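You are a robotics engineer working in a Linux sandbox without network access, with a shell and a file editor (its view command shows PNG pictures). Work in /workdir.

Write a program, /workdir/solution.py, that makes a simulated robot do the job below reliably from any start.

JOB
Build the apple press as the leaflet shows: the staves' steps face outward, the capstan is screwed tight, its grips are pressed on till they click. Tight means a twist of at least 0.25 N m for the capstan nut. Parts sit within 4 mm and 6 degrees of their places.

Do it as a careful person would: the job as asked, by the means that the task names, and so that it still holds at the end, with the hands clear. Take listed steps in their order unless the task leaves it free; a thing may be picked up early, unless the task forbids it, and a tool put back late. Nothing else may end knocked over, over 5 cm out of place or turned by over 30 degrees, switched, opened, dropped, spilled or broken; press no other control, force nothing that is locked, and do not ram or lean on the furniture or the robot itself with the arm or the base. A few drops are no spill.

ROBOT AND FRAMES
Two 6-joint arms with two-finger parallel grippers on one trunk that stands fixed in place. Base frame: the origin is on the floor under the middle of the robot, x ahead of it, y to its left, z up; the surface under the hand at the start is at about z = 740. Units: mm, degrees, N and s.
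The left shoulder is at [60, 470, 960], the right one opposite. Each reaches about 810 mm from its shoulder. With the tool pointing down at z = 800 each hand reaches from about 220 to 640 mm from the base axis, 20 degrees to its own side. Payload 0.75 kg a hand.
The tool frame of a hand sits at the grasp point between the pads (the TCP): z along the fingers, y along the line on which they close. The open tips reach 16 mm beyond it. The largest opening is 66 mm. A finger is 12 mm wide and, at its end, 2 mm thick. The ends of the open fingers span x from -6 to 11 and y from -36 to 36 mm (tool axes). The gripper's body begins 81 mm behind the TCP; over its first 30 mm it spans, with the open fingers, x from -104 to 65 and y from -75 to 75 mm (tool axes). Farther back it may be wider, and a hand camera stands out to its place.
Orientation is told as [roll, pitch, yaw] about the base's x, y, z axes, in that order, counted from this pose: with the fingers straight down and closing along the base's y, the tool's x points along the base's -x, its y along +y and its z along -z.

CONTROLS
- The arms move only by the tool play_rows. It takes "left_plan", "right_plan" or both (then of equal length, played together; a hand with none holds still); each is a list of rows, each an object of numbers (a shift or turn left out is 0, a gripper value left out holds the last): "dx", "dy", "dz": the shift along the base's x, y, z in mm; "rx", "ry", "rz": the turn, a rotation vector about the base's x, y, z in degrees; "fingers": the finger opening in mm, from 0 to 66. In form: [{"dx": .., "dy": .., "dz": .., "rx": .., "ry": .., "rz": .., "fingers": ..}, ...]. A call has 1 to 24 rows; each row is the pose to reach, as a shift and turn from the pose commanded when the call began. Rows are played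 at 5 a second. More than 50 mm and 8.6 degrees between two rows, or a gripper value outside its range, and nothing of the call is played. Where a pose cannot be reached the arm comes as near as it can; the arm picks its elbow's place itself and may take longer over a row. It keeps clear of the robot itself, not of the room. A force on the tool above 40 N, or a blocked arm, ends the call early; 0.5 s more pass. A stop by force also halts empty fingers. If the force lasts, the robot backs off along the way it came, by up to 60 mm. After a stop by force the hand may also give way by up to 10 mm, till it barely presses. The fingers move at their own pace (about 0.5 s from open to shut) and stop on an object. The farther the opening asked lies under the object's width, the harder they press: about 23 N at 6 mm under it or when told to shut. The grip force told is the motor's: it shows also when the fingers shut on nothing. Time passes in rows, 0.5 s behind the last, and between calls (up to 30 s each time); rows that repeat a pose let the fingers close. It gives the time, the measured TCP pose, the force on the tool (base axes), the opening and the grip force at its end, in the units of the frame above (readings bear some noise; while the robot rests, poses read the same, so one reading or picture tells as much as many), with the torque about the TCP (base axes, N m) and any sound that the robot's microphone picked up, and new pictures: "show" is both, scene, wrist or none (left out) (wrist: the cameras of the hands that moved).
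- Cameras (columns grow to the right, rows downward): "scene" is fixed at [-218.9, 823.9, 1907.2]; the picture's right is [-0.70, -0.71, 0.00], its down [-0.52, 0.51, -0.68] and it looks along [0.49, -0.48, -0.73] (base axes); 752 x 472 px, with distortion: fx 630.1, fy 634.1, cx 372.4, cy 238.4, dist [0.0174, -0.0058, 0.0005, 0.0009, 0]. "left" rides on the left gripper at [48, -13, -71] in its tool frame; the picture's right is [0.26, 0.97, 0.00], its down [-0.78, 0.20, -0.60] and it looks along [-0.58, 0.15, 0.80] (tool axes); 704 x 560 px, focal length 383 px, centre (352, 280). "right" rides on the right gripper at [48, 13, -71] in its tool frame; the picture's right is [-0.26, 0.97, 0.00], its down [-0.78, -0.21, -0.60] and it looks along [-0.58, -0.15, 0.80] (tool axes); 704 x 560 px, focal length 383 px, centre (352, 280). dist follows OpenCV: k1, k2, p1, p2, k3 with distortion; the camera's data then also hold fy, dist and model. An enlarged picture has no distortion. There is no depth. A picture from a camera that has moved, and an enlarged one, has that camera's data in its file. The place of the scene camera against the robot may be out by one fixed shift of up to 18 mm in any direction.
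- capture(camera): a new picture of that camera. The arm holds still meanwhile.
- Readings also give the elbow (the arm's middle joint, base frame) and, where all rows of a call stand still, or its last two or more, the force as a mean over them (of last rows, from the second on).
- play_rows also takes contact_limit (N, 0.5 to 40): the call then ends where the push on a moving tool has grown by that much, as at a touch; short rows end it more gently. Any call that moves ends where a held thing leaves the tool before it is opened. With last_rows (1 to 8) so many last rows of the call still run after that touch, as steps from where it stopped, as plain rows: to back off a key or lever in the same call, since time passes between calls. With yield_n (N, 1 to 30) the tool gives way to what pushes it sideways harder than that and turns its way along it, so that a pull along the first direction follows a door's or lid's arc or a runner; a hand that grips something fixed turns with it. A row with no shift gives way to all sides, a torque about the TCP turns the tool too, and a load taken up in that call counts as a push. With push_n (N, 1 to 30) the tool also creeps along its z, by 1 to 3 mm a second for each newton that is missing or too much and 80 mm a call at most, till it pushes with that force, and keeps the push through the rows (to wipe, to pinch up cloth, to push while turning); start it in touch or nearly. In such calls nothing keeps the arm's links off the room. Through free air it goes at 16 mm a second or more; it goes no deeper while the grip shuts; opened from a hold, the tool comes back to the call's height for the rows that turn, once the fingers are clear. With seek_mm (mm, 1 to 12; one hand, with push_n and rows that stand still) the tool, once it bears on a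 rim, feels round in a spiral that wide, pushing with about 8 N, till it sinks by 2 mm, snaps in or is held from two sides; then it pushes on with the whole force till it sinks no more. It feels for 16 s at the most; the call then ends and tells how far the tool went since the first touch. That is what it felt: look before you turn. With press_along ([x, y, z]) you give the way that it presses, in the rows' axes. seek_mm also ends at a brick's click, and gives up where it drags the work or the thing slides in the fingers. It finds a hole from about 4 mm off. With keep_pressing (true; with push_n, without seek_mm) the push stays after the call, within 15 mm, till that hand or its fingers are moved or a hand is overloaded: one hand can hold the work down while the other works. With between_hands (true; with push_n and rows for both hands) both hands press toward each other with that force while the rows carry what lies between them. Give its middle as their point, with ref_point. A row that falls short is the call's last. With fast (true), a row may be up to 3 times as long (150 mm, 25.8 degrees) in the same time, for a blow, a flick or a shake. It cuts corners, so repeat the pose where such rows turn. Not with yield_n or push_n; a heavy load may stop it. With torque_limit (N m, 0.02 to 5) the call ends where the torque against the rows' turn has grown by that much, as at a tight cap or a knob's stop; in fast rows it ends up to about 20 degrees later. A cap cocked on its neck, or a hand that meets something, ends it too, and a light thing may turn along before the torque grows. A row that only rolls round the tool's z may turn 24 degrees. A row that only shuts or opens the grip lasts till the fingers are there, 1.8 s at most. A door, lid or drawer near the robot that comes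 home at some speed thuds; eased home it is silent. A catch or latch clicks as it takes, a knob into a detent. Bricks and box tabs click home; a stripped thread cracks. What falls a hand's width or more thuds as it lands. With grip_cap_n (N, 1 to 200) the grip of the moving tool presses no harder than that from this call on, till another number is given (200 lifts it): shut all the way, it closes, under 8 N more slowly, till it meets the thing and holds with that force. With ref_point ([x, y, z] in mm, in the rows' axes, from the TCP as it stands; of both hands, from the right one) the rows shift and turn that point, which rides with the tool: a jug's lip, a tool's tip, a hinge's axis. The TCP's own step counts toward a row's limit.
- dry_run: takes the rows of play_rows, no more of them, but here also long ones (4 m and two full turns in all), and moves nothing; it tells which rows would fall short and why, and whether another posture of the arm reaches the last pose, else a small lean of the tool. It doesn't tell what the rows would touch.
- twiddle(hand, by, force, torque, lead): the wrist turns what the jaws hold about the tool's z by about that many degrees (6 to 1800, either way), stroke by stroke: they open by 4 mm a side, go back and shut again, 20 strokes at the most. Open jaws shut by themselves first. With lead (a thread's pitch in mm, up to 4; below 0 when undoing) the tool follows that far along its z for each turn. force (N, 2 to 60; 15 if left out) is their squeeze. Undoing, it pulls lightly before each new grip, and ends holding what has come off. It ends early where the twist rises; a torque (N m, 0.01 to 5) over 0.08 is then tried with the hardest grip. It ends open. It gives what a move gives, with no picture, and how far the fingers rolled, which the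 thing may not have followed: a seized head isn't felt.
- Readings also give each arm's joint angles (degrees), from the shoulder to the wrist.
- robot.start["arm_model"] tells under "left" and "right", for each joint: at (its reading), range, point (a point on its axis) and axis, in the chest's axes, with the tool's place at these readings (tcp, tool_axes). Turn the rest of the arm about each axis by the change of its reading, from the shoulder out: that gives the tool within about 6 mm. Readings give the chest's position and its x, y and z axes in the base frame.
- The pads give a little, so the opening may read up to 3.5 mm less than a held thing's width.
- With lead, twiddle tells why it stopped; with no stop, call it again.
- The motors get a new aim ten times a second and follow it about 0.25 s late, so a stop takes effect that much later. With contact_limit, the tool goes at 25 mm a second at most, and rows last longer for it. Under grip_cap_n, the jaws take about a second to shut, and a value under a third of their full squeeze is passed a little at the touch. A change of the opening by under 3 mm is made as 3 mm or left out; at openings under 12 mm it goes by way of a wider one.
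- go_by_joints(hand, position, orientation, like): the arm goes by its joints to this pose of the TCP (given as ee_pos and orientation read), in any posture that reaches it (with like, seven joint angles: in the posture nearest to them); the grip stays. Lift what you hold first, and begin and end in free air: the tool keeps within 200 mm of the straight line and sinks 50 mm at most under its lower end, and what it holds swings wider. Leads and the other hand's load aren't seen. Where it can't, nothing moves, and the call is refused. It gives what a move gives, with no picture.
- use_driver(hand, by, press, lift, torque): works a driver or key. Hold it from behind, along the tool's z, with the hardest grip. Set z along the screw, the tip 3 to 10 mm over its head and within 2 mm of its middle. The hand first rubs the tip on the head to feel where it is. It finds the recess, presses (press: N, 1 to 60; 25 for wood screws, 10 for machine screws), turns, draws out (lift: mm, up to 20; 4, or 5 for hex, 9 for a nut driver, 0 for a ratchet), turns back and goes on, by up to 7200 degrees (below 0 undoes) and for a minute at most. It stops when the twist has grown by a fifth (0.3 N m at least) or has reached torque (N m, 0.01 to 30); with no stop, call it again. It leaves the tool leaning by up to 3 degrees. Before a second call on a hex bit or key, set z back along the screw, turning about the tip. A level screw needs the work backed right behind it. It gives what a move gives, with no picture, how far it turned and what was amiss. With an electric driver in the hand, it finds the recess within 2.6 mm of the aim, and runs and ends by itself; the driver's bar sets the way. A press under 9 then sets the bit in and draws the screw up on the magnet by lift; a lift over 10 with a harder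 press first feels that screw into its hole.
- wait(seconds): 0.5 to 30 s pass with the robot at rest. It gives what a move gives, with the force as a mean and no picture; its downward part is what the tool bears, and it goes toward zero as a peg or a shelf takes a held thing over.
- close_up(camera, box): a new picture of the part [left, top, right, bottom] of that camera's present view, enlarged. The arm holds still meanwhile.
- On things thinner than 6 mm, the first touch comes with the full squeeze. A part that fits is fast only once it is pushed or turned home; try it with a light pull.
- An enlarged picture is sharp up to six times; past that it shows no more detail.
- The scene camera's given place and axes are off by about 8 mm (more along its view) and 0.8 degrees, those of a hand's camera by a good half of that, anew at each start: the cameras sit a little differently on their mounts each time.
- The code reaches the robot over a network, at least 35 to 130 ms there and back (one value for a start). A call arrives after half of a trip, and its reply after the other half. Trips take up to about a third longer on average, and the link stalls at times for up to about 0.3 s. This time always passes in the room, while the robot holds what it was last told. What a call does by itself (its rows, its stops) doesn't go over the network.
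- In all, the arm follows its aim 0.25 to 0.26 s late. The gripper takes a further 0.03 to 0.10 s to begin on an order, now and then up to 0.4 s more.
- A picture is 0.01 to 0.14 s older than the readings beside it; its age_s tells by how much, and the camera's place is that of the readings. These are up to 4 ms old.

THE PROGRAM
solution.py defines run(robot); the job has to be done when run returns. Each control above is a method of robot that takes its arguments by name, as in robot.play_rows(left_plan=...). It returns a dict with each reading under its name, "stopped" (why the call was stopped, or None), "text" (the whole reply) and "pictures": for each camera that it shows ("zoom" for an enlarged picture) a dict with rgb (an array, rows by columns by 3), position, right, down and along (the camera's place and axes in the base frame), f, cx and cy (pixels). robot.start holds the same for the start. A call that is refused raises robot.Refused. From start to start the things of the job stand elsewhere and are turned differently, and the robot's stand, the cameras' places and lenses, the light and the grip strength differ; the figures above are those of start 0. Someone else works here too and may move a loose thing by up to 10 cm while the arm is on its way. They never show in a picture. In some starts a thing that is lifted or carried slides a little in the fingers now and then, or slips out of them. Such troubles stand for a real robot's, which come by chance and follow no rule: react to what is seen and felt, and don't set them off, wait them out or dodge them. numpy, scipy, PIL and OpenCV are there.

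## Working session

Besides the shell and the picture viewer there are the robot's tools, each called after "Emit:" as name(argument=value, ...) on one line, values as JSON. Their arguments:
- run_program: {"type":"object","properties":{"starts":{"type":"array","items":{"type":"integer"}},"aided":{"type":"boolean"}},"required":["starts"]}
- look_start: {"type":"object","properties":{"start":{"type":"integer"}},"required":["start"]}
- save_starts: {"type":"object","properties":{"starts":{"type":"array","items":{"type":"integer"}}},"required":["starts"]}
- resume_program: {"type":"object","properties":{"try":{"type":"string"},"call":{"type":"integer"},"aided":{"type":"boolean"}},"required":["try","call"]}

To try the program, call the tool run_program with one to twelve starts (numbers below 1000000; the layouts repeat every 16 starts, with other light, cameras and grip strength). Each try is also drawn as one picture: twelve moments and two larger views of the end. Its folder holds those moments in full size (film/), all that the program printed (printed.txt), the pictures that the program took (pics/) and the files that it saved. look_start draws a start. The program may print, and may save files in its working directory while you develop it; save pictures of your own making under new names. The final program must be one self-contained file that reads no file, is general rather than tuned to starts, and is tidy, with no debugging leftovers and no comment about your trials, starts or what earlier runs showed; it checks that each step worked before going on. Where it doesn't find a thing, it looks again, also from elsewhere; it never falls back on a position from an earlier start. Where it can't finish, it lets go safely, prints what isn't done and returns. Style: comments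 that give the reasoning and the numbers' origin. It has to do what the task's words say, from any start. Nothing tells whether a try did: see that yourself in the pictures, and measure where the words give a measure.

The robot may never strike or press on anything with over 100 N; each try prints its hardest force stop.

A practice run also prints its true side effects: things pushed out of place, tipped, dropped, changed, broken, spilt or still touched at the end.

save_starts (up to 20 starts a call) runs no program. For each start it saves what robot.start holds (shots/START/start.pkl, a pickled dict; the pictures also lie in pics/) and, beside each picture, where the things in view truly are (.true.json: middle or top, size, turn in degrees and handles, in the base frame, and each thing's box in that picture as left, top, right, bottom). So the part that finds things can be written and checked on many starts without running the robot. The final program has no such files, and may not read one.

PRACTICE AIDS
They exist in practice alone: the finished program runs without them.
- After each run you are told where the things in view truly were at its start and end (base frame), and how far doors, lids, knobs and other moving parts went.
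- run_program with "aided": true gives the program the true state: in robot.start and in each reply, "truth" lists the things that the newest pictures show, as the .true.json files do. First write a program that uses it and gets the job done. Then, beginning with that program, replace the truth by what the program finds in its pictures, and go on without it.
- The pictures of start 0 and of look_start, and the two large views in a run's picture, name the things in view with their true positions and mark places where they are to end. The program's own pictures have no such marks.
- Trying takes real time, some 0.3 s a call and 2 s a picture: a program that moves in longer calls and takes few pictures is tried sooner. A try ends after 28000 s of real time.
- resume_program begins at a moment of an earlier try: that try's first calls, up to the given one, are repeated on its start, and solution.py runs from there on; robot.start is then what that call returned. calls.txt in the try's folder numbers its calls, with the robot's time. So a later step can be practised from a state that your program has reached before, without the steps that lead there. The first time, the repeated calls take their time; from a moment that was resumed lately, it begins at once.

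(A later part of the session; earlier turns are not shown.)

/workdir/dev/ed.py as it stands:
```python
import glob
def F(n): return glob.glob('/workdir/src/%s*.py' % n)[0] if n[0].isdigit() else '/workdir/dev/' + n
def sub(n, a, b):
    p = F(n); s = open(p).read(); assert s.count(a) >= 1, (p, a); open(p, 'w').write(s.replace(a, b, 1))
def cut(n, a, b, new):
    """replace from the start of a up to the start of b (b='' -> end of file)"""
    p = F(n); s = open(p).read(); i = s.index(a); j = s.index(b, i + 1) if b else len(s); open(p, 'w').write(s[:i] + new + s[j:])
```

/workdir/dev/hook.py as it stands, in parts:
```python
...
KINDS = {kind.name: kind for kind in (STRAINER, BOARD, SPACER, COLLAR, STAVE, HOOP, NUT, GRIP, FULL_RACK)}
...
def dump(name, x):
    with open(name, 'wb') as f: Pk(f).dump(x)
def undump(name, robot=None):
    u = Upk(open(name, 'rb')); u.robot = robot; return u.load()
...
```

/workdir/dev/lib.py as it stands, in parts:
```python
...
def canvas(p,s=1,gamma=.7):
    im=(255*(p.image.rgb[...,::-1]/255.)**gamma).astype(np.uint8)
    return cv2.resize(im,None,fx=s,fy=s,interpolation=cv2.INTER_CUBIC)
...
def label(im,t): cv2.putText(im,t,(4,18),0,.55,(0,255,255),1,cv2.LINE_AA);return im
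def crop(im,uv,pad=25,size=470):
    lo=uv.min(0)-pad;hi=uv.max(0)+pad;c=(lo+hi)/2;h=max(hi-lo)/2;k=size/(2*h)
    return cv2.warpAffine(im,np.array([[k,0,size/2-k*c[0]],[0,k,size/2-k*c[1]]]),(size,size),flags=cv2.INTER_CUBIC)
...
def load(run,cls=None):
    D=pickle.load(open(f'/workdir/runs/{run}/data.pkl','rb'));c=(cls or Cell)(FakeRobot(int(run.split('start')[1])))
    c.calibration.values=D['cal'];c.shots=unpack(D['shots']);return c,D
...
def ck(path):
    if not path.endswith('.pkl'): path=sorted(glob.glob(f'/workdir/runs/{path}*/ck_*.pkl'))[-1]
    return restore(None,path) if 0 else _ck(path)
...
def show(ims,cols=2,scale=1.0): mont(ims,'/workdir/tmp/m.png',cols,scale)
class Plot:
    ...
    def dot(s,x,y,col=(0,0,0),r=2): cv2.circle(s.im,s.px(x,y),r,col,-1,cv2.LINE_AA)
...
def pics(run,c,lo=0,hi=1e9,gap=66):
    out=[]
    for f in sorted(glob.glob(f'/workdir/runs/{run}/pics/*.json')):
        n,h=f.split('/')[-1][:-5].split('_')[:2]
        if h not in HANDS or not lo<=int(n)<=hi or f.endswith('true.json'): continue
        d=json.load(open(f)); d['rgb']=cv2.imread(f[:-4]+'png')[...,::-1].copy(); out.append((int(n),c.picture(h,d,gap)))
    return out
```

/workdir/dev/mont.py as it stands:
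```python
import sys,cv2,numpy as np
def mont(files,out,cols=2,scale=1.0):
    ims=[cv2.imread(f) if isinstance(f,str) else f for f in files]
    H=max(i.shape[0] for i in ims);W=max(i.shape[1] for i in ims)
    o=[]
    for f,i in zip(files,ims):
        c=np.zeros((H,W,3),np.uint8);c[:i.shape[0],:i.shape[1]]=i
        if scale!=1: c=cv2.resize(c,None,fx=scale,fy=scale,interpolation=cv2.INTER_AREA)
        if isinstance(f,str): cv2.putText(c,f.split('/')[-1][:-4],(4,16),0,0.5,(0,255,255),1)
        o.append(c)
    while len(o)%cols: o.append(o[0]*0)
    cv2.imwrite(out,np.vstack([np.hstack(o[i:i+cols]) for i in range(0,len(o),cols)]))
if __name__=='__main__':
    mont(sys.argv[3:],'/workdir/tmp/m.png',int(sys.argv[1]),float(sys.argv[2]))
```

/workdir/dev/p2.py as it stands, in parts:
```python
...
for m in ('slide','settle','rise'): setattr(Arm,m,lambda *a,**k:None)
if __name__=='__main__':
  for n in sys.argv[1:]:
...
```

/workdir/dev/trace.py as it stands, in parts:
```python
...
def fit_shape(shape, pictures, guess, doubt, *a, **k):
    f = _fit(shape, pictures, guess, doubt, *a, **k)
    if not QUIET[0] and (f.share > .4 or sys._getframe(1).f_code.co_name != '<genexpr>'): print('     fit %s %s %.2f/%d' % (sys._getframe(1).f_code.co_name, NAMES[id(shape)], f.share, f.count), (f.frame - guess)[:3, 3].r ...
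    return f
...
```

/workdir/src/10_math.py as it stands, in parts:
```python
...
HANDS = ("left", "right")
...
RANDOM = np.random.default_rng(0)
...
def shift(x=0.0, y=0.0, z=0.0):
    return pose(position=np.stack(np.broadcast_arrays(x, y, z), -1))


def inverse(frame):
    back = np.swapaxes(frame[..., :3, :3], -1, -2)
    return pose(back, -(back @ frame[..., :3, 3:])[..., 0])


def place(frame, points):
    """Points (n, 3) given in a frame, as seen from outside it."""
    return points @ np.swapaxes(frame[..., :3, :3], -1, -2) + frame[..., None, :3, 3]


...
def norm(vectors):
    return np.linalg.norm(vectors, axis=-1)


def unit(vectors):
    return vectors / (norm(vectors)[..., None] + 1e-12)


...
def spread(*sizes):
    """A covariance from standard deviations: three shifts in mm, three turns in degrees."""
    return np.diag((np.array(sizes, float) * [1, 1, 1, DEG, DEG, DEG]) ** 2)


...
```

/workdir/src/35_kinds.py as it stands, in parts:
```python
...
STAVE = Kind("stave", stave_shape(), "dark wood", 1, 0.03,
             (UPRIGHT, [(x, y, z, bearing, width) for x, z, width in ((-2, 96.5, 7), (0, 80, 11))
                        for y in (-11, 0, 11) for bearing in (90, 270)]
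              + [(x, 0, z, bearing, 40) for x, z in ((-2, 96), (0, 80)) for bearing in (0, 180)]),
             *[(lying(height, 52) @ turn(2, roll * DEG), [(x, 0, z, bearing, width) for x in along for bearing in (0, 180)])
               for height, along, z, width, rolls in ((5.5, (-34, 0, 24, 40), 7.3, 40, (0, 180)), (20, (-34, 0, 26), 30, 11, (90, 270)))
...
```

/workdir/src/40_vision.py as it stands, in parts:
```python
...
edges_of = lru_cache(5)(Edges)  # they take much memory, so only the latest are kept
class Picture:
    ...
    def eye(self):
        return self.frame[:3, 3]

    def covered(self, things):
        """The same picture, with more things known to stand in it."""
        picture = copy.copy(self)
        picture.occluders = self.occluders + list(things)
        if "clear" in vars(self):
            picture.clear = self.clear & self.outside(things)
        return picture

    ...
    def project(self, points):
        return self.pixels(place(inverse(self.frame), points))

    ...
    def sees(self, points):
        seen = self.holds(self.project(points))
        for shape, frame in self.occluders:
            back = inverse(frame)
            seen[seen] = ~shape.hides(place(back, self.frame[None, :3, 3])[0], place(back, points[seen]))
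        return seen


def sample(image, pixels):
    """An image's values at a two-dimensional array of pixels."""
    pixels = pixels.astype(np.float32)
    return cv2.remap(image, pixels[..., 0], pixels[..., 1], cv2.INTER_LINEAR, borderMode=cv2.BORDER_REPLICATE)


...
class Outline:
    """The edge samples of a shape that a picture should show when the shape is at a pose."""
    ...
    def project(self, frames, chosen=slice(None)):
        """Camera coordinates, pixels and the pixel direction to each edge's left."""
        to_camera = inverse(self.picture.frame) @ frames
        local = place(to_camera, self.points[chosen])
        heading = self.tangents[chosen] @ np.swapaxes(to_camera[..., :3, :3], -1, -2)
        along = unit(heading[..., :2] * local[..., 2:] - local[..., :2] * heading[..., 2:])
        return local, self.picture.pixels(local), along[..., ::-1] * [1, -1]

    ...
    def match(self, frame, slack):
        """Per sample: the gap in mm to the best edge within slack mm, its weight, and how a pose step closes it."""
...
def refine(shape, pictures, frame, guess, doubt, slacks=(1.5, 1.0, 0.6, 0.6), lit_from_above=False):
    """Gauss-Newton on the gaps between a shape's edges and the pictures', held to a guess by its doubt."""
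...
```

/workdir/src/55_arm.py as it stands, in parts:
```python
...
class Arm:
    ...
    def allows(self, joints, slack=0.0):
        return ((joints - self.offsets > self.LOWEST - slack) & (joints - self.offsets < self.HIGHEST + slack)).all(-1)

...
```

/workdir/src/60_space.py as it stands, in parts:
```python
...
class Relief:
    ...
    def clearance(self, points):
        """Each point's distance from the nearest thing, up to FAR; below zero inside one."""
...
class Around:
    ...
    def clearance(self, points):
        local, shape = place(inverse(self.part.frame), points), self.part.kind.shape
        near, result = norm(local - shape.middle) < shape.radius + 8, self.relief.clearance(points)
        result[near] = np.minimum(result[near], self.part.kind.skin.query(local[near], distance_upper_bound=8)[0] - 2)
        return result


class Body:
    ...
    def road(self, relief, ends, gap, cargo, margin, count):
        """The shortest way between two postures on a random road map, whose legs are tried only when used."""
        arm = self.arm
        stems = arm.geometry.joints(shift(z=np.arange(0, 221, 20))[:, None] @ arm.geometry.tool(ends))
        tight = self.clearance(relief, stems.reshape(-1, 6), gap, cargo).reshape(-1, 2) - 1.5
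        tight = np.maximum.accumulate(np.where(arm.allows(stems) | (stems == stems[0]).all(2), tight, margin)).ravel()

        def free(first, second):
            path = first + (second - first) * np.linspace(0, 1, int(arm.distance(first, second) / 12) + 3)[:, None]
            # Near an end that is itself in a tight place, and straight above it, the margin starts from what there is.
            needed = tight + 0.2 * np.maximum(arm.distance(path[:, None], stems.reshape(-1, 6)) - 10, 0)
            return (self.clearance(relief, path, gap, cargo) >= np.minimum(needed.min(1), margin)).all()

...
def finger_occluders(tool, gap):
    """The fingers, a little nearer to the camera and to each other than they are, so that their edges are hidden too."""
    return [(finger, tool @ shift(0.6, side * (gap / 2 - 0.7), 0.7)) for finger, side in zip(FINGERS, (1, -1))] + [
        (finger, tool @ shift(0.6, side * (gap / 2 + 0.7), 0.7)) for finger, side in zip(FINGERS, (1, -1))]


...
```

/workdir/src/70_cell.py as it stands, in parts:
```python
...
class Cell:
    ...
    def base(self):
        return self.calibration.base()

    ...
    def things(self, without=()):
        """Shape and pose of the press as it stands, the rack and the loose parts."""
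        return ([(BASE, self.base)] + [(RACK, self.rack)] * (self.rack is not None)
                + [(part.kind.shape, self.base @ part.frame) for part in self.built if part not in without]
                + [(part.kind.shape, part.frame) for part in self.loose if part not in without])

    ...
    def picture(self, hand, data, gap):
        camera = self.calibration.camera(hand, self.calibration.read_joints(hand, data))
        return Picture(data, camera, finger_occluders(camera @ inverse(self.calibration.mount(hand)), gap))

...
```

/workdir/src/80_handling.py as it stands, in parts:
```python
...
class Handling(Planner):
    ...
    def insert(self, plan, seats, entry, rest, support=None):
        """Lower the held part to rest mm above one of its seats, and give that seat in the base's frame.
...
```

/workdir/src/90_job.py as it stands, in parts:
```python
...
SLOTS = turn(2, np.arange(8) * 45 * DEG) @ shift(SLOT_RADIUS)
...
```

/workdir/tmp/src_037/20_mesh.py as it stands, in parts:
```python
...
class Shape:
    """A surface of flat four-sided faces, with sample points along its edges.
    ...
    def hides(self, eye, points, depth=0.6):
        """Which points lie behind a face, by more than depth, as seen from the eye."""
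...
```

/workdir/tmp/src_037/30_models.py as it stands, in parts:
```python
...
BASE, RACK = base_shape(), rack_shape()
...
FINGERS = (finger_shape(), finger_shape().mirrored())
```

```bash
cd /workdir; cat > /tmp/e.py <<'E'
from ed import *
cut('60','        tight = self.clearance(relief, stems','        def free(','''        stems = np.where(arm.allows(stems)[..., None], stems, ends)
        tight = np.maximum.accumulate(self.clearance(relief, stems.reshape(-1, 6), gap, cargo).reshape(-1, 2)).ravel() - 1.5

''')
E
dev/x /tmp/e.py; grep -v '^ *$' runs/038_start47/printed.txt | awk '/stand a stave/{f=1} f' | cut -c1-150 | head -120
```

```text
== #240 t=651 cpu=47 stand a stave in a slot (14)
  #240 plan stave left final 1.7 w 40 at [337. 317. 747.] lean 30/30
     fit <genexpr> stave 0.82/116 [ 0.2 -1.9 -1.1] [ 0.   0.2 -0.1]
     fit <genexpr> stave 0.49/146 [ 0.1 -2.  -1.1] [-0.1  0.1 -0.1]
     fit approach stave 0.84/79 [-0.1  0.  -0. ] [ 0.   0.1 -0.1]
    #249 taken gap 38.9
     fit check_hold stave 0.72/96 [ 0.  -0.3 -0.6] [-0.3  0.1 -0.1]
     fit sight_base base 0.37/15 [ 0.1 -0.   0.1] [-0. -0.  0.]
    #260 down [ 0.5 -0.6  2.3] gap 38.9
     fit refit stave 0.79/71 [ 0.1 -0.6 -0.8] [-0.2  0.6 -0.4]
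     refit True [ 46.7 -47.2  -0.8] yaw -45.4 [0.6 0.1]
     fit fit_any_way stave 0.78/71 [-0.1 -0.1  0. ] [-0.   0.  -0.2]
     fit fit_any_way stave 0.62/73 [ 0.8 -0.5  2.7] [ 0.7  1.3 -0. ]
     fit fit_any_way stave 0.62/70 [ 0.8 -0.6  2.7] [ 0.9  1.3 -0. ]
     fit fit_any_way stave 0.36/99 [-0.1 -0.5 -1. ] [-1.  -0.7 -0.5]
checkpoint 263 
== #263 t=706 cpu=52 stand a stave in a slot (13)
  #263 plan stave left final 1.5 w 11 at [383. 317. 747.] lean 50/50
     fit <genexpr> stave 0.50/154 [ 0.5 -1.3 -0.5] [0.1 0.2 0.3]
     fit approach stave 0.60/125 [ 0.2  0.1 -0. ] [0.1 0.2 0.2]
    #272 taken gap 9.9
     fit check_hold stave 0.64/107 [-0.6  1.8 -0.5] [ 1.1  0.1 -0. ]
     fit sight_base base 0.56/132 [ 0.1 -0.1 -0.5] [-0.1  0.1 -0. ]
    #281 down [0.  0.5 0.4] gap 9.9
     fit refit stave 0.77/108 [-0.1 -0.4  0. ] [-0.2  0.1  0.4]
     refit True [65.8 -0.4  0. ] yaw 0.4 [0.1 0.2]
     fit fit_any_way stave 0.78/116 [-0.1 -0.3 -0. ] [-0.1  0.   0.1]
     fit fit_any_way stave 0.64/89 [-0.   0.1  0.1] [-0.1 -0.2 -0.3]
     fit fit_any_way stave 0.64/87 [-0.   0.1  0.1] [-0.2  0.   0.2]
     fit fit_any_way stave 0.54/108 [-0.1 -0.3  0.2] [-1.7  0.3 -0.4]
checkpoint 284 
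== #284 t=758 cpu=57 stand a stave in a slot (12)
  #284 plan stave left final 0.8 w 11 at [475. 397. 747.] lean 20/20
     fit <genexpr> stave 0.57/191 [-0.8 -1.4 -1.7] [0.  0.3 0.1]
     fit approach stave 0.56/168 [-0.   0.  -0.4] [-0. -0.  0.]
    #295 taken gap 9.9
     fit check_hold stave 0.72/160 [-0.6  1.2 -1. ] [0.3 0.3 0. ]
     fit sight_base base 0.38/86 [0.2 0.3 0. ] [-0.  0. -0.]
    #303 down [-1.3  0.2  1. ] gap 9.9
     fit refit stave 0.74/165 [-0.   0.3 -0.8] [-0.5  0.4 -0.5]
     refit True [46.6 46.9 -0.8] yaw 44.5 [0.4 0.5]
     fit fit_any_way stave 0.74/167 [-0.1  0.1 -0.1] [ 0.1  0.2 -0. ]
     fit fit_any_way stave 0.65/135 [-0.1  0.1  0.1] [ 0.  -0.   0.1]
     fit fit_any_way stave 0.63/140 [-0.1  0.1  0. ] [0.  0.1 0. ]
     fit fit_any_way stave 0.52/159 [ 0.3 -0.  -0.6] [-0.5 -1.   0.2]
checkpoint 306 
== #306 t=805 cpu=60 stand a stave in a slot (11)
  #306 plan stave left final 0.7 w 40 at [475. 317. 747.] lean 10/10
     fit <genexpr> stave 0.49/168 [-0.3 -0.5 -1.4] [-0.1  0.   0. ]
     fit approach stave 0.61/126 [-0.2 -0.1 -0.3] [-0.1  0.1  0.1]
    #315 taken gap 38.9
     fit check_hold stave 0.74/143 [-1.4 -0.3 -0.1] [-0.7  0.4  0.2]
     fit sight_base base 0.62/200 [ 0.3 -0.3  0.1] [-0.  0. -0.]
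    #325 down [-0.1 -0.1  1.2] gap 38.9
     fit refit stave 0.70/124 [-0.   0.2 -0.2] [-0.5  0.3 -0.1]
     refit True [-46.6  46.8  -0.2] yaw 134.9 [0.3 0.5]
     fit fit_any_way stave 0.70/126 [ 0.  -0.   0.1] [-0. -0. -0.]
     fit fit_any_way stave 0.72/110 [ 0. -0. -0.] [ 0.   0.1 -0.2]
     fit fit_any_way stave 0.69/96 [ 0.  -0.  -0.1] [ 0.1  0.  -0. ]
     fit fit_any_way stave 0.52/114 [-0.2 -0.   0.5] [0.3 0.8 1.5]
checkpoint 328 
== #328 t=847 cpu=62 stand a stave in a slot (10)
  #328 plan stave left final 0.9 w 11 at [429. 317. 747.] lean 10/10
Trying to stand a stave in a slot: the left arm finds no free way.
checkpoint 328 trouble
== #328 t=847 cpu=65 stand a stave in a slot (10)
  #328 plan stave left final 0.7 w 11 at [429. 317. 747.] lean 10/10
     fit <genexpr> stave 0.52/118 [ 0.2  0.4 -0.5] [-0.   0.5 -0. ]
     fit approach stave 0.55/117 [-0.1  0.  -0.2] [-0.  -0.1 -0.1]
    #336 taken gap 9.9
     fit check_hold stave 0.55/92 [-1.1  0.7 -1.2] [0.6 0.4 0.1]
     fit sight_base base 0.32/116 [ 0.3 -0.1  0.1] [-0.  0. -0.]
    #345 down [0.6 0.3 2.1] gap 9.9
     fit refit stave 0.46/102 [ 0.3 -0.3  0.1] [-0.1 -0.3 -0.3]
     refit False [ 0.  65.9  0. ] yaw 90.0 [0. 0.]
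     fit refit stave 0.44/125 [ 1.1 -0.3 -0.6] [-0.1  0.4 -0.4]
     refit False [ 0.  65.9  0. ] yaw 90.0 [0. 0.]
     fit refit stave 0.61/108 [ 0.7 -0.4 -0.3] [-0.2  0.6 -0.3]
     refit True [ 0.7 65.5 -0.3] yaw 89.7 [0.6 0.2]
     fit fit_any_way stave 0.50/356 [ 0.1 -0.1 -0.3] [ 0.  -0.1 -0.3]
     fit fit_any_way stave 0.58/277 [-0.1 -0.1 -0.2] [ 0.3 -0.5 -0. ]
     fit fit_any_way stave 0.55/258 [ 0.  -0.1 -0.2] [-0.   0.1 -0.4]
     fit fit_any_way stave 0.31/341 [-0.4 -0.2 -0.2] [-0.4  0.6  0.4]
Trying to stand a stave in a slot: the stave isn't seen in its place.
checkpoint 353 trouble
== #353 t=906 cpu=70 stand a stave in a slot (10)
  #353 SEARCH stave (110, 220) [528. 173. 845.]
     plaus 0.56  0.57/345 3 [527. 174. 791.] [ 0.01 -0.    1.  ]
     plaus 0.62  0.56/309 3 [526. 173. 896.] [ 0.01  0.   -1.  ]
     plaus 0.56  0.57/356 3 [527. 174. 791.] [ 0.01 -0.    1.  ]
  #364 SEARCHED True [526.3 173.2 896.3] [ 0.01  0.   -1.  ] cpu 76
  #364 plan stave left RELAY>[510. 570.] [1. 0. 0.] 34.7 w 40 at [526. 173. 896.] lean 70/20
     fit <genexpr> stave 0.80/105 [ 1.3 -0.6 -1.6] [0.4 0.5 4.2]
     fit <genexpr> stave 0.80/103 [ 0.9 -1.1 -1.7] [0.8 0.2 4.2]
Trying to stand a stave in a slot: things round the stave aren't where they were.
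checkpoint 369 trouble
== #369 t=964 cpu=81 stand a stave in a slot (10)
  #369 plan stave left RELAY>[521. 590.] [-1.  0.  0.] 34.6 w 40 at [528. 173. 895.] lean 90/0
     fit <genexpr> stave 0.63/69 [ 0.6 -0.6 -1. ] [0.1 0.  0.9]
     fit <genexpr> stave 0.74/99 [ 0.8 -0.3 -2.3] [ 0.6  0.7 -2.7]
Trying to stand a stave in a slot: things round the stave aren't where they were.
checkpoint 371 trouble
== #371 t=973 cpu=86 stand a stave in a slot (10)
  #371 plan stave left RELAY>[399. 671.] [1. 0. 0.] 34.1 w 40 at [528. 173. 892.] lean 50/40
     fit <genexpr> stave 0.64/106 [-1.   1.  -0.5] [-0.8  0.   5.7]
     fit <genexpr> stave 0.69/105 [-0.3  0.3  0.9] [-0.1  0.7  5.6]
Trying to stand a stave in a slot: things round the stave aren't where they were.
checkpoint 373 trouble
== #374 t=988 cpu=92 stand a stave in a slot (10)
  #374 plan stave left RELAY>[502. 583.] [-1.  0.  0.] 34.7 w 40 at [527. 174. 893.] lean 80/10
     fit <genexpr> stave 0.52/123 [ 0.4 -2.   1.8] [ 1.8 -0.2 -6.2]
     fit <genexpr> stave 0.54/102 [ 1.  -1.2  1.8] [ 0.6  0.5 -6.8]
Trying to stand a stave in a slot: things round the stave aren't where they were.
checkpoint 377 trouble
== #378 t=1004 cpu=96 stand a stave in a slot (10)
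  #378 plan stave left RELAY>[473. 682.] [1. 0. 0.] 33.6 w 40 at [527. 172. 895.] lean 49/40
     fit <genexpr> stave 0.68/126 [-0.1  1.   1.5] [0.3 0.3 4.9]
     fit <genexpr> stave 0.68/122 [-0.1  1.6  1.4] [0.2 0.5 4.9]
     fit approach stave 0.76/72 [ 0.8 -0.4 -0.4] [-1.6 -0.2 -0.2]
    #387 taken gap 38.9
```

```bash
cd /workdir; ls runs/*/case_*.pkl | wc -l; cat > /tmp/e.py <<'E'
from lib import *
c=ck('/workdir/runs/038_start47/ck_0353.pkl')
f=c.base@SLOTS[2]; ims=[]
for n,p in pics('038_start47',c,346,364):
    uv=p.project(place(f,STAVE.points))
    ims.append(label(crop(canvas(p),uv,15,400),str(n)+' d=%d'%norm(p.eye-f[:3,3])))
show(ims,4)
E
dev/x /tmp/e.py
```

```text
27
```

View /workdir/tmp/m.png

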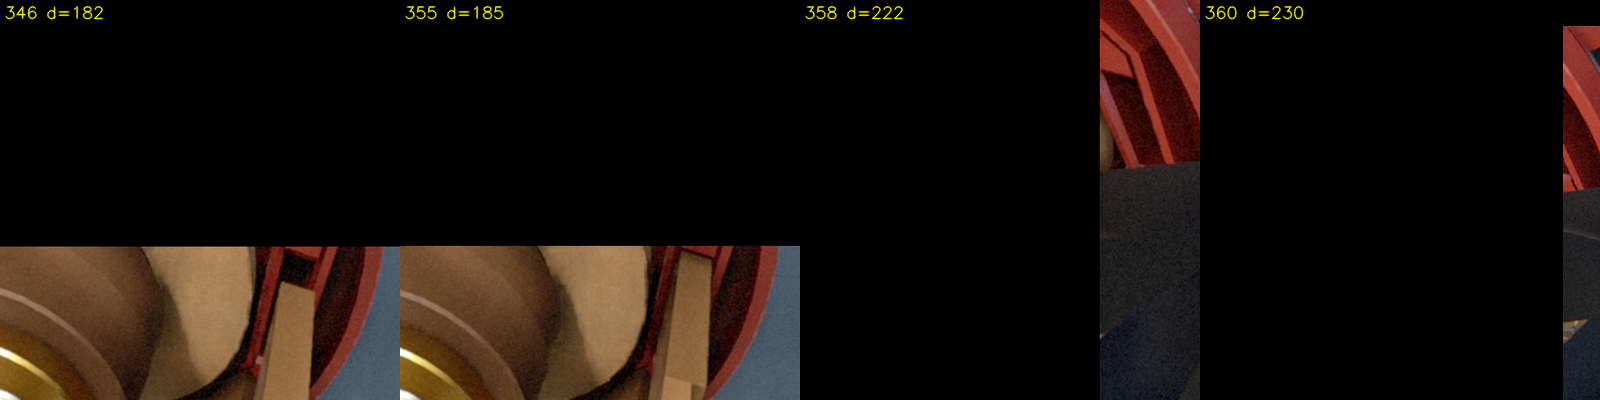

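```bash
cd /workdir; ls runs/038_start47/pics | grep png | tr '\n' ' ' | cut -c1-1500; sed -n 345,366p runs/038_start47/calls.txt | cut -c1-80
```

```text
000_left.png 000_right.png 000_scene.png 008_left.png 012_left.png 021_left.png 027_left.png 030_left.png 032_left.png 036_left.png 043_right.png 049_right.png 053_right.png 057_right.png 061_right.png 064_right.png 066_right.png 070_right.png 075_left.png 081_right.png 086_left.png 091_left.png 093_left.png 098_left.png 100_left.png 109_left.png 111_left.png 124_left.png 126_left.png 128_left.png 130_left.png 141_left.png 152_left.png 154_left.png 160_right.png 162_right.png 171_right.png 180_right.png 188_right.png 190_right.png 193_right.png 196_right.png 200_right.png 204_right.png 207_right.png 214_right.png 224_left.png 227_left.png 234_left.png 243_left.png 248_right.png 250_right.png 258_right.png 268_left.png 270_left.png 279_left.png 285_left.png 288_left.png 290_left.png 299_left.png 309_left.png 313_left.png 315_left.png 323_left.png 332_left.png 336_left.png 338_left.png 346_left.png 355_left.png 358_left.png 360_left.png 367_left.png 378_left.png 380_left.png 382_left.png 389_left.png 399_left.png 401_left.png 404_left.png 406_left.png 409_left.png 414_right.png 416_right.png 421_left.png 423_left.png 426_left.png 430_left.png 434_left.png 436_left.png 445_left.png 452_left.png 454_left.png 457_left.png 460_left.png 462_left.png 466_left.png 469_left.png 473_left.png 476_left.png 478_left.png 481_left.png 486_left.png 489_left.png 493_left.png 495_left.png 498_left.png 501_left.png 504_left.png 507_left.png 510_left.png 512_left.png 514_left.png 516_left.png 523
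345 889.4 s play_rows
346 890.8 s play_rows
347 893.3 s play_rows
348 893.3 s capture
349 897.4 s play_rows
350 897.4 s capture
351 903.6 s play_rows
352 905.6 s play_rows
353 905.7 s capture
354 909.6 s play_rows
355 909.7 s capture
356 915.3 s play_rows
357 917.1 s play_rows
358 917.1 s capture
359 922.4 s play_rows
360 927.8 s play_rows
361 932.8 s play_rows
362 932.8 s capture
363 937.3 s play_rows
364 937.3 s capture
365 951.7 s play_rows
366 954.1 s play_rows
```

```bash
cd /workdir; cat >> dev/lib.py <<'E'
def calls_pics(run,c,lo=0,hi=1e9,gap=66):
    """pictures by call number"""
    caps=[int(l.split()[0]) for l in open(f'/workdir/runs/{run}/calls.txt') if l.split()[-1]=='capture']
    fs=[f for f in sorted(glob.glob(f'/workdir/runs/{run}/pics/*.json'),key=lambda f:int(f.split('/')[-1].split('_')[0])) if not f.endswith('true.json') and not f.split('/')[-1].startswith('000')]
    out=[]
    for n,f in zip(caps,fs):
        if lo<=n<=hi:
            d=json.load(open(f)); d['rgb']=cv2.imread(f[:-4]+'png')[...,::-1].copy(); out.append((n,c.picture(f[:-5].split('_')[-1],d,gap)))
    return out
E
cat > /tmp/e.py <<'E'
from lib import *
c=ck('/workdir/runs/038_start47/ck_0353.pkl')
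f=c.base@SLOTS[2]; ims=[]
for n,p in calls_pics('038_start47',c,346,366):
    uv=p.project(place(f,STAVE.points))
    ims.append(label(crop(canvas(p),uv,15,400),str(n)+' d=%d'%norm(p.eye-f[:3,3])))
show(ims,4)
E
dev/x /tmp/e.py
```

```text
(no output)
```

View /workdir/tmp/m.png

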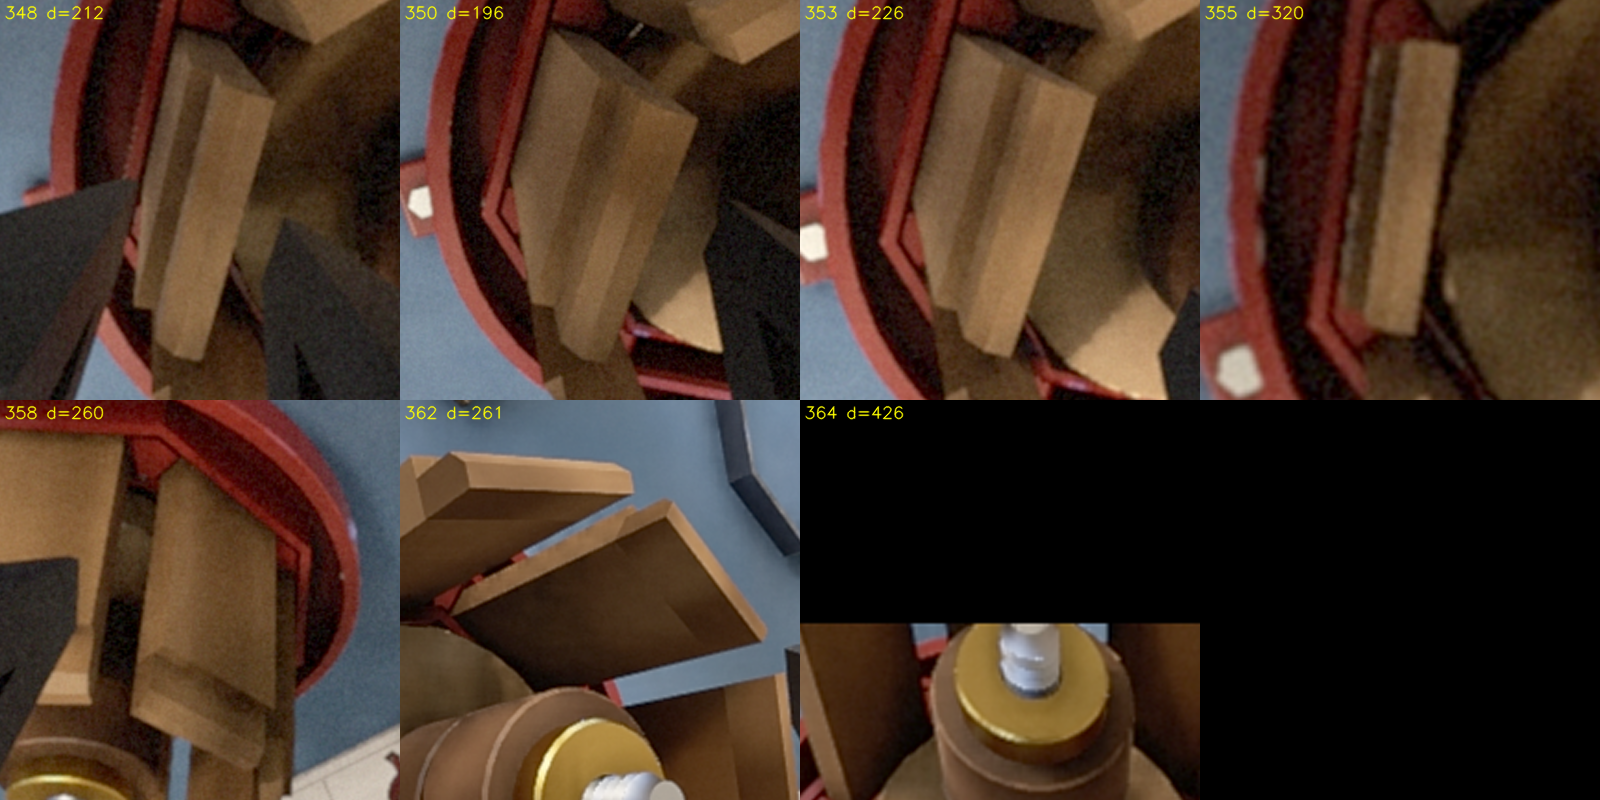

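```bash
cd /workdir; for d in runs/035_* runs/036_* runs/037_* runs/038_*; do [ -f $d/printed.txt ] || continue; echo -n "$(basename $d) steps=$(grep -c '^==' $d/printed.txt) takes=$(grep -c 'taken gap' $d/printed.txt): "; grep -v '^ *$' $d/printed.txt | awk '/ plan /{k=$3} /left the tool/ && /play_rows/{printf "%s(%s) ", k, $1}'; echo; done
```

```text
035_start1 steps=19 takes=18: 
035_start5 steps=7 takes=6: stave(#214) 
035_start8 steps=15 takes=27: basket(#706) 
035_start9 steps=10 takes=10: 
036_start16 steps=2 takes=0: 
036_start17 steps=2 takes=0: 
036_start18 steps=2 takes=0: 
036_start19 steps=2 takes=0: 
036_start20 steps=2 takes=0: 
036_start21 steps=2 takes=0: 
036_start22 steps=2 takes=0: 
036_start23 steps=2 takes=0: 
037_start24 steps=1 takes=0: 
037_start25 steps=16 takes=15: 
037_start26 steps=1 takes=0: 
037_start27 steps=6 takes=4: 
037_start28 steps=1 takes=0: 
037_start29 steps=1 takes=0: 
037_start30 steps=1 takes=0: 
037_start31 steps=1 takes=0: 
037_start32 steps=14 takes=14: stave(#400) stave(#449) 
037_start33 steps=1 takes=0: 
037_start34 steps=5 takes=4: spacer(#130) 
037_start35 steps=1 takes=0: 
038_start38 steps=26 takes=21: 
038_start40 steps=24 takes=23: 
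038_start41 steps=43 takes=33: 
038_start42 steps=24 takes=20: 
038_start43 steps=28 takes=22: pressing(#167) capstan(#552) 
038_start44 steps=26 takes=19: 
038_start45 steps=29 takes=27: thrust(#251) capstan(#864) 
038_start47 steps=39 takes=16: 
```

```bash
cd /workdir; cat > dev/fs.py <<'E'
"""data set of staves with known pose -> tmp/fs.pkl"""
from lib import *
out=[]
for run in ['038_start%d'%n for n in (38,40,41,42,43,44,45,47)]+['037_start25','037_start32']:
    cks=sorted(glob.glob(f'/workdir/runs/{run}/ck_*.pkl')); ns=[int(f[-8:-4]) for f in cks]
    try: gaps={e['n']:e['r'] for e in undump(f'/workdir/runs/{run}/log.pkl')}
    except Exception: continue
    n0=len(out)
    for k in range(0,len(cks)-1,2):
        if run.endswith('47') and ns[k]>340: break
        a,b=undump(cks[k]),undump(cks[k+1])
        ta,tb=a.things(),b.things()
        same=[f for s,f in ta if s is STAVE.shape and any(t is s and abs(g-f).max()<2 for t,g in tb)]
        for n,p in calls_pics(run,b,ns[k]+1,ns[k+1])[:2]:
            if min(gaps[n][h+'_finger_gap'] for h in HANDS)<60: continue
            for f in same:
                if norm(p.eye-f[:3,3])>420: continue
                others=[(s,g) for s,g in ta+[t for t in tb if not any(t[0] is s and abs(g-t[1]).max()<2 for s,g in ta)] if not(s is STAVE.shape and abs(g-f).max()<2)]
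                q=p.covered(others)
                if q.sees(place(f,np.array([[0,-15,106],[0,15,106.]]))).all() and RANDOM.uniform()<.5:
                    fit=fit_shape(STAVE.shape,[q],f,spread(1,1,1,.5,.5,1))
                    if fit.count<50: continue
                    out.append(dict(run=run,n=n,ck=k,frame=fit.frame,share=fit.share))
    print(run,len(out)-n0,flush=True)
pickle.dump(out,open('/workdir/tmp/fs.pkl','wb'))
E
time dev/x fs.py; grep -n 'def stack' -A32 src/20_mesh.py | head -60; grep -n 'class Shape' -A40 src/20_mesh.py | head -70
```

```text
100:def stack(levels, spacing=4.0):
101-    """A closed shape through level rectangles (x from, x to, y from, y to, z), lowest first."""
102-    rings = [np.array([(x0, y0, z), (x1, y0, z), (x1, y1, z), (x0, y1, z)], float) for x0, x1, y0, y1, z in levels]
103-    return loft([np.tile(rings[0].mean(0), (4, 1))] + rings + [np.tile(rings[-1].mean(0), (4, 1))], spacing)
104-
105-
106-def box(x0, x1, y0, y1, z0, z1):
107-    return stack([(x0, x1, y0, y1, z0), (x0, x1, y0, y1, z1)])
108-
109-
110-def roofs(x0, x1, y0, y1, z):
111-    """Level rectangles, as many as the arguments hold, to stand for blocks in a height map."""
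112-    x0, x1, y0, y1, z = np.broadcast_arrays(*np.atleast_1d(x0, x1, y0, y1, z))
113-    return Shape(np.array([(x0, y0, z), (x1, y0, z), (x1, y1, z), (x0, y1, z)], float).transpose(2, 0, 1), np.zeros((0, 4, 3)))
5:class Shape:
6-    """A surface of flat four-sided faces, with sample points along its edges.
7-
8-    Each sample has its place, the edge's direction and the outward normals of the faces
9-    to the edge's left and right.
10-    """
11-
12-    def __init__(self, faces, edges):
13-        self.faces, self.edges = faces, edges
14-        self.normals = face_normals(faces)
15-        corners = faces.reshape(-1, 3)
16-        self.middle = (corners.min(0) + corners.max(0)) / 2
17-        self.radius = norm(corners - self.middle).max()
18-
19-    def __add__(self, other):
20-        return Shape(np.concatenate([self.faces, other.faces]), np.concatenate([self.edges, other.edges]))
21-
22-    def moved(self, frame):
23-        edges = self.edges @ frame[:3, :3].T
24-        edges[:, 0] += frame[:3, 3]
25-        return Shape(place(frame, self.faces), edges)
26-
27-    def mirrored(self):
28-        """The mirror image in y."""
29-        return Shape(self.faces[:, ::-1] * [1, -1, 1], self.edges[:, [0, 1, 3, 2]] * [1, -1, 1])
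30-
31-    def around(self, count):
32-        """Copies at even steps round the z axis."""
33-        return sum((self.moved(turn(2, k * 2 * np.pi / count)) for k in range(1, count)), self)
34-
35-    def without_edges(self, test=lambda points: np.ones(len(points), bool)):
36-        return Shape(self.faces, self.edges[~test(self.edges[:, 0])])
37-
38-    def surface(self, spacing):
39-        """Points all over the surface and their normals, about so far apart."""
40-        points, normals = [], []
41-        for (a, b, c, d), normal in zip(self.faces, self.normals):
42-            u = np.linspace(0, 1, int(max(norm(b - a), norm(c - d)) / spacing) + 2)[:, None, None]
43-            v = np.linspace(0, 1, int(max(norm(d - a), norm(c - b)) / spacing) + 2)[None, :, None]
44-            points.append(((a + (b - a) * u) * (1 - v) + (d + (c - d) * u) * v).reshape(-1, 3))
45-            normals.append(np.tile(normal, (len(points[-1]), 1)))Traceback (most recent call last):
  File "/workdir/dev/fs.py", line 15, in <module>
    if min(gaps[n][h+'_finger_gap'] for h in HANDS)<60: continue
       ~~~^^^^^^^^^^^^^^^^^^^^^^^^^^^^^^^^^^^^^^^^^
  File "/workdir/dev/fs.py", line 15, in <genexpr>
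    if min(gaps[n][h+'_finger_gap'] for h in HANDS)<60: continue
           ~~~~~~~^^^^^^^^^^^^^^^^^
KeyError: 'left_finger_gap'

real	0m1.255s
user	0m1.327s
sys	0m0.096s
```

```bash
cd /workdir; python3 - <<'E'
s=open('/workdir/dev/fs.py').read()
s=s.replace("""    try: gaps={e['n']:e['r'] for e in undump(f'/workdir/runs/{run}/log.pkl')}
    except Exception: continue
""","""    try: log=undump(f'/workdir/runs/{run}/log.pkl')
    except Exception: continue
    gaps,cur={},{h+'_finger_gap':66 for h in HANDS}
    for e in log: cur={**cur,**{k:v for k,v in e['r'].items() if k.endswith('gap')}}; gaps[e['n']]=cur
""").replace("out.append(dict(run=run,n=n,ck=k,frame=fit.frame,share=fit.share))","out.append(dict(run=run,n=n,frame=fit.frame,share=fit.share,others=[(SH.index(s),g) for s,g in q.occluders],pic=p))")
s=s.replace("out=[]","out=[]\nSH=[BASE,RACK,*FINGERS]+[k.shape for k in KINDS.values()]").replace("pickle.dump(out,open('/workdir/tmp/fs.pkl','wb'))","dump('/workdir/tmp/fs.pkl',(lambda P:([dict(d,pic=P.index(d['pic'])) for d in out],P))(list({id(d['pic']):d['pic'] for d in out}.values())))")
open('/workdir/dev/fs.py','w').write(s)
E
time dev/x fs.py; sed -n 62,99p src/20_mesh.py
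```

```text
038_start38 6
038_start40 5
038_start41 1
038_start42 2
038_start43 4
038_start44 2
038_start45 2
038_start47 2
037_start25 3
037_start32 3
                through &= rays @ np.cross(corners[:, k], corners[:, k - 1]).T >= 0
            hidden[near] = through.any(1)
        return hidden


def face_normals(faces):
    return unit(np.cross(faces[..., 2, :] - faces[..., 0, :], faces[..., 3, :] - faces[..., 1, :]))


def loft(rings, spacing=4.0):
    """The skin over rings of corners. Rings run anticlockwise and follow each other upward."""
    rings = np.array(rings, float)
    ahead = np.roll(rings, -1, 1)
    faces = np.stack([rings[:-1], ahead[:-1], ahead[1:], rings[1:]], 2)
    normals = face_normals(faces)
    lines = [(rings[:-1], rings[1:], np.roll(normals, 1, 1), normals),
             (rings[1:-1], ahead[1:-1], normals[1:], normals[:-1])]
    if np.allclose(rings[0], rings[-1]):
        lines.append((rings[:1], ahead[:1], normals[:1], normals[-1:]))
    edges = []
    for line in lines:
        for start, end, left, right in zip(*(np.reshape(item, (-1, 3)) for item in line)):
            length = norm(end - start)
            if length > 0.5 and left @ right < 0.9999 and norm(left) * norm(right) > 0.5:
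                count = int(length / spacing + (0.3 if length < 1.6 and abs(end - start)[2] > 0.1 else 1))
                edges += [(start + (end - start) * (k + 0.5) / count, unit(end - start), left, right)
                          for k in range(count)]
    return Shape(faces[norm(normals) > 0.5], np.array(edges))


def lathe(profile, sides=32, spacing=4.0):
    """A turned shape from (radius, height) pairs. With few sides, radius is to the flats."""
    angles = (np.arange(sides) + 0.5) * 2 * np.pi / sides
    scale = 1 / np.cos(np.pi / sides)
    return loft([np.c_[r * scale * np.cos(angles), r * scale * np.sin(angles), np.full(sides, z)]
                 for r, z in profile], spacing)


real	0m15.505s
user	0m14.647s
sys	0m0.790s
```

```bash
cd /workdir; python3 - <<'E'
s=open('/workdir/dev/fs.py').read()
s=s.replace("range(0,len(cks)-1,2)","range(len(cks)-1)").replace("ns[k+1])[:2]","ns[k+1])").replace("if k.endswith('gap')","if k.endswith('gap') or k.endswith('grasp_force')")
s=s.replace("if min(gaps[n][h+'_finger_gap'] for h in HANDS)<60: continue","""if max(gaps[n].get(h+'_grasp_force',0) for h in HANDS)>3: continue
            h=min(HANDS,key=lambda h:norm(p.eye[:2]-[300,470 if h=='left' else -470])); g=min(gaps[n][h+'_finger_gap'] for h in HANDS)
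            tool=p.occluders[0][1]@shift(-.6,-(66/2-.7),-.7); p.occluders=finger_occluders(tool,g)""").replace("RANDOM.uniform()<.5","RANDOM.uniform()<.6")
open('/workdir/dev/fs.py','w').write(s)
E
time dev/x fs.py
```

```text
038_start38 19
038_start40 24
038_start41 16
038_start42 9
038_start43 29
038_start44 21
038_start45 38
038_start47 9
037_start25 20
037_start32 12
real	0m44.451s
user	0m43.649s
sys	0m1.074s
```

```bash
cd /workdir; cat > /tmp/fl.py <<'E'
from lib import *
SH=[BASE,RACK,*FINGERS]+[k.shape for k in KINDS.values()]
D,P=undump('/workdir/tmp/fs.pkl')
mid=shift(*STAVE.shape.middle); FL=mid@STAVE.flips@inverse(mid)
def evidence(picture,shape,frame,reach=20,k=1.0,p0=.4,slack=.5):
    eye=place(inverse(frame),picture.eye[None])[0]
    points,tangents,left,right=shape.edges.transpose(1,0,2)
    toward=unit(eye-points)
    ls,rs=dot(left,toward)>0,dot(right,toward)>0
    convex=dot(np.cross(left,right),tangents)>0
    keep=((ls&rs)|((ls!=rs)&convex))&(abs(dot(tangents,toward))<.97)&(abs(points[:,2]-52.5)>32)
    keep[keep]=picture.sees(place(frame,points[keep]))
    keep[keep]=~shape.hides(eye,points[keep]+.1*(left+right)[keep],.2)
    if not keep.any(): return 0
    o=Outline.__new__(Outline); o.picture,o.points,o.tangents=picture,points[keep],tangents[keep]
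    local,pixels,normals=o.project(frame); e=edges_of(picture.image)
    r=np.clip(slack*picture.focal/local[:,2].mean(),1,3)
    offsets=np.arange(-np.ceil(r)-1,np.ceil(r)+1.1,.5)
    line=pixels[:,None]+normals[:,None]*offsets[:,None]; beside=normals[:,None,::-1]*[1.5,-1.5]
    profile=sum(sample(e.tone,line+j*beside) for j in (-1,0,1))/3
    d=o.points[:,None]-o.points
    tog=(norm(np.cross(d,o.tangents))<.1)&(norm(d)<reach)&(abs(o.tangents@o.tangents.T)>.99)
    n=tog.sum(1)
    prof=np.einsum('ij,jkc->ikc',tog/n[:,None],profile)
    slope=abs(prof[:,2:]-prof[:,:-2]).max(2)
    peak=(slope[:,1:-1]>=slope[:,:-2])&(slope[:,1:-1]>slope[:,2:])
    s=(slope[:,1:-1]*peak).max(1)
    f=np.maximum(k*e.faint/np.sqrt(n),.004)
    found=np.clip((s-f)/f,0,1)
    return (found-p0).sum()
if __name__=='__main__':
  R={}
  for d in D:
    p=P[d['pic']].covered([(SH[i],g) for i,g in d['others']])
    for key in [(20,1,.4,.5),(20,1,.5,.5),(20,1,.6,.5),(20,2,.4,.5),(1,1,.4,.5),(20,1,.5,.8),(20,2,.3,.5)]:
        R.setdefault(key,[]).append([evidence(p,STAVE.shape,d['frame']@f,*key) for f in FL])
    R.setdefault('share',[]).append([100*refine(STAVE.shape,[p],d['frame']@f,d['frame']@f,spread(1,1,1,1,1,1)).share for f in FL])
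  for key,v in R.items():
    v=np.array(v); m=v[:,:1]-v[:,1:]
    print(key,'wrong%',(100*(m<0).mean(0)).round(),'min',m.min(0).round(1),'q5',np.quantile(m,.05,0).round(1),'median',np.median(m,0).round(1))
  pickle.dump(R,open('/tmp/R.pkl','wb'))
E
time dev/x /tmp/fl.py
```

```text
(20, 1, 0.4, 0.5) wrong% [3. 6. 1.] min [ -9.7  -9.1 -12.6] q5 [ 2.  -0.6  5.1] median [17.6 17.  32.8]
(20, 1, 0.5, 0.5) wrong% [3. 5. 1.] min [ -8.9  -6.9 -15.5] q5 [ 1.4 -0.2  7.8] median [16.  16.  33.5]
(20, 1, 0.6, 0.5) wrong% [4. 6. 1.] min [ -8.1  -5.2 -18.4] q5 [ 0.9 -0.3  9.1] median [14.2 14.2 33.7]
(20, 2, 0.4, 0.5) wrong% [3. 5. 1.] min [ -4.2  -4.8 -12.6] q5 [ 1.8  0.1 10.7] median [19.2 17.4 37.7]
(1, 1, 0.4, 0.5) wrong% [2. 2. 1.] min [-4.  -6.3 -6.8] q5 [ 2.   2.3 11.3] median [19.4 18.6 38.8]
(20, 1, 0.5, 0.8) wrong% [4. 7. 2.] min [-8.9 -8.5 -5.7] q5 [ 0.4 -2.4  3.3] median [15.8 15.1 27.9]
(20, 2, 0.3, 0.5) wrong% [3. 4. 1.] min [-2.6 -6.7 -9.7] q5 [2.7 0.7 8.9] median [21.  18.4 38.1]
share wrong% [ 9. 11.  2.] min [-30.4 -29.6 -11.3] q5 [-1.7 -3.4  7.5] median [13.1 14.1 28.6]
real	0m20.660s
user	0m20.450s
sys	0m0.557s
```

```bash
cd /workdir; cat > /tmp/e.py <<'E'
sys=__import__('sys'); sys.path.insert(0,'/tmp')
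from fl import *
E=STAVE.shape.edges.copy(); cc=dot(np.cross(E[:,2],E[:,3]),E[:,1])<0; print(cc.sum()); E[cc,1]*=-1
S2=Shape(STAVE.shape.faces,E)
def ev(p,shape,frame,p0,slack,ends=True):
    o=Outline(p,shape,frame)
    if not len(o.points): return 0
    g,w,_,px=o.match(frame,slack)
    return ((np.minimum(2*w,1)-p0)*(abs(o.points[:,2]-52.5)>32 if ends else 1)).sum()
R={}
for d in D:
    p=P[d['pic']].covered([(SH[i],g) for i,g in d['others']])
    for nm,s in (('convex',STAVE.shape),('all',S2)):
      for key in [(.4,.5),(.3,.5),(.2,.5),(.3,.5,False)]:
        R.setdefault((nm,)+key,[]).append([ev(p,s,d['frame']@f,*key) for f in FL])
      fits=[refine(s,[p],d['frame']@f,d['frame']@f,spread(.3,.3,.3,.3,.3,.3),(.6,)) for f in FL]
      for p0 in (.2,.3): R.setdefault((nm,'refine',p0),[]).append([f.found-p0*f.count for f in fits])
for key,v in R.items():
    v=np.array(v); m=v[:,:1]-v[:,1:]
    print(key,'wrong%',(100*(m<0).mean(0)).round(),'min',m.min(0).round(1),'q5',np.quantile(m,.05,0).round(1),'median',np.median(m,0).round(1))
E
time dev/x /tmp/e.py
```

```text
14
('convex', 0.4, 0.5) wrong% [3. 1. 0.] min [-7.2 -1.   0.1] q5 [ 1.9  2.9 10.1] median [17.4 17.4 32.3]
('convex', 0.3, 0.5) wrong% [2. 1. 1.] min [-9.  -0.5 -1.5] q5 [2.1 3.6 9.5] median [18.6 18.6 32.4]
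('convex', 0.2, 0.5) wrong% [2. 1. 1.] min [-10.8  -0.8  -3.1] q5 [ 2.1  3.8 10.4] median [20.3 19.9 32.6]
('convex', 0.3, 0.5, False) wrong% [3. 2. 1.] min [-6.9 -1.4 -1.5] q5 [1.5 2.6 9.5] median [18.3 18.3 32.4]
('convex', 'refine', 0.2) wrong% [2. 2. 1.] min [-1.4 -2.9 -2. ] q5 [ 4.2  6.4 11. ] median [19.3 19.7 34.5]
('convex', 'refine', 0.3) wrong% [1. 2. 1.] min [-1.2 -2.6 -2.3] q5 [ 4.8  6.3 11.6] median [17.9 18.  34.7]
('all', 0.4, 0.5) wrong% [2. 1. 0.] min [-7.2 -3.2  0.1] q5 [ 1.9  2.5 10.2] median [18.4 18.2 36.3]
('all', 0.3, 0.5) wrong% [2. 1. 1.] min [-9.  -0.5 -1.5] q5 [2.1 4.  9.6] median [20.1 20.1 36.3]
('all', 0.2, 0.5) wrong% [2. 1. 1.] min [-10.8  -0.8  -3.1] q5 [2.1 4.1 8. ] median [21.9 21.7 35.4]
('all', 0.3, 0.5, False) wrong% [4. 2. 1.] min [-6.9 -1.4 -1.5] q5 [1.5 3.1 9.6] median [19.2 19.8 36.3]
('all', 'refine', 0.2) wrong% [2. 2. 1.] min [-1.4 -2.9 -2. ] q5 [ 5.   6.4 11.8] median [20.4 20.8 37.5]
('all', 'refine', 0.3) wrong% [1. 2. 1.] min [-1.2 -2.6 -2.3] q5 [ 5.1  6.1 11.8] median [18.4 19.3 38.5]
real	0m23.830s
user	0m23.454s
sys	0m0.731s
```

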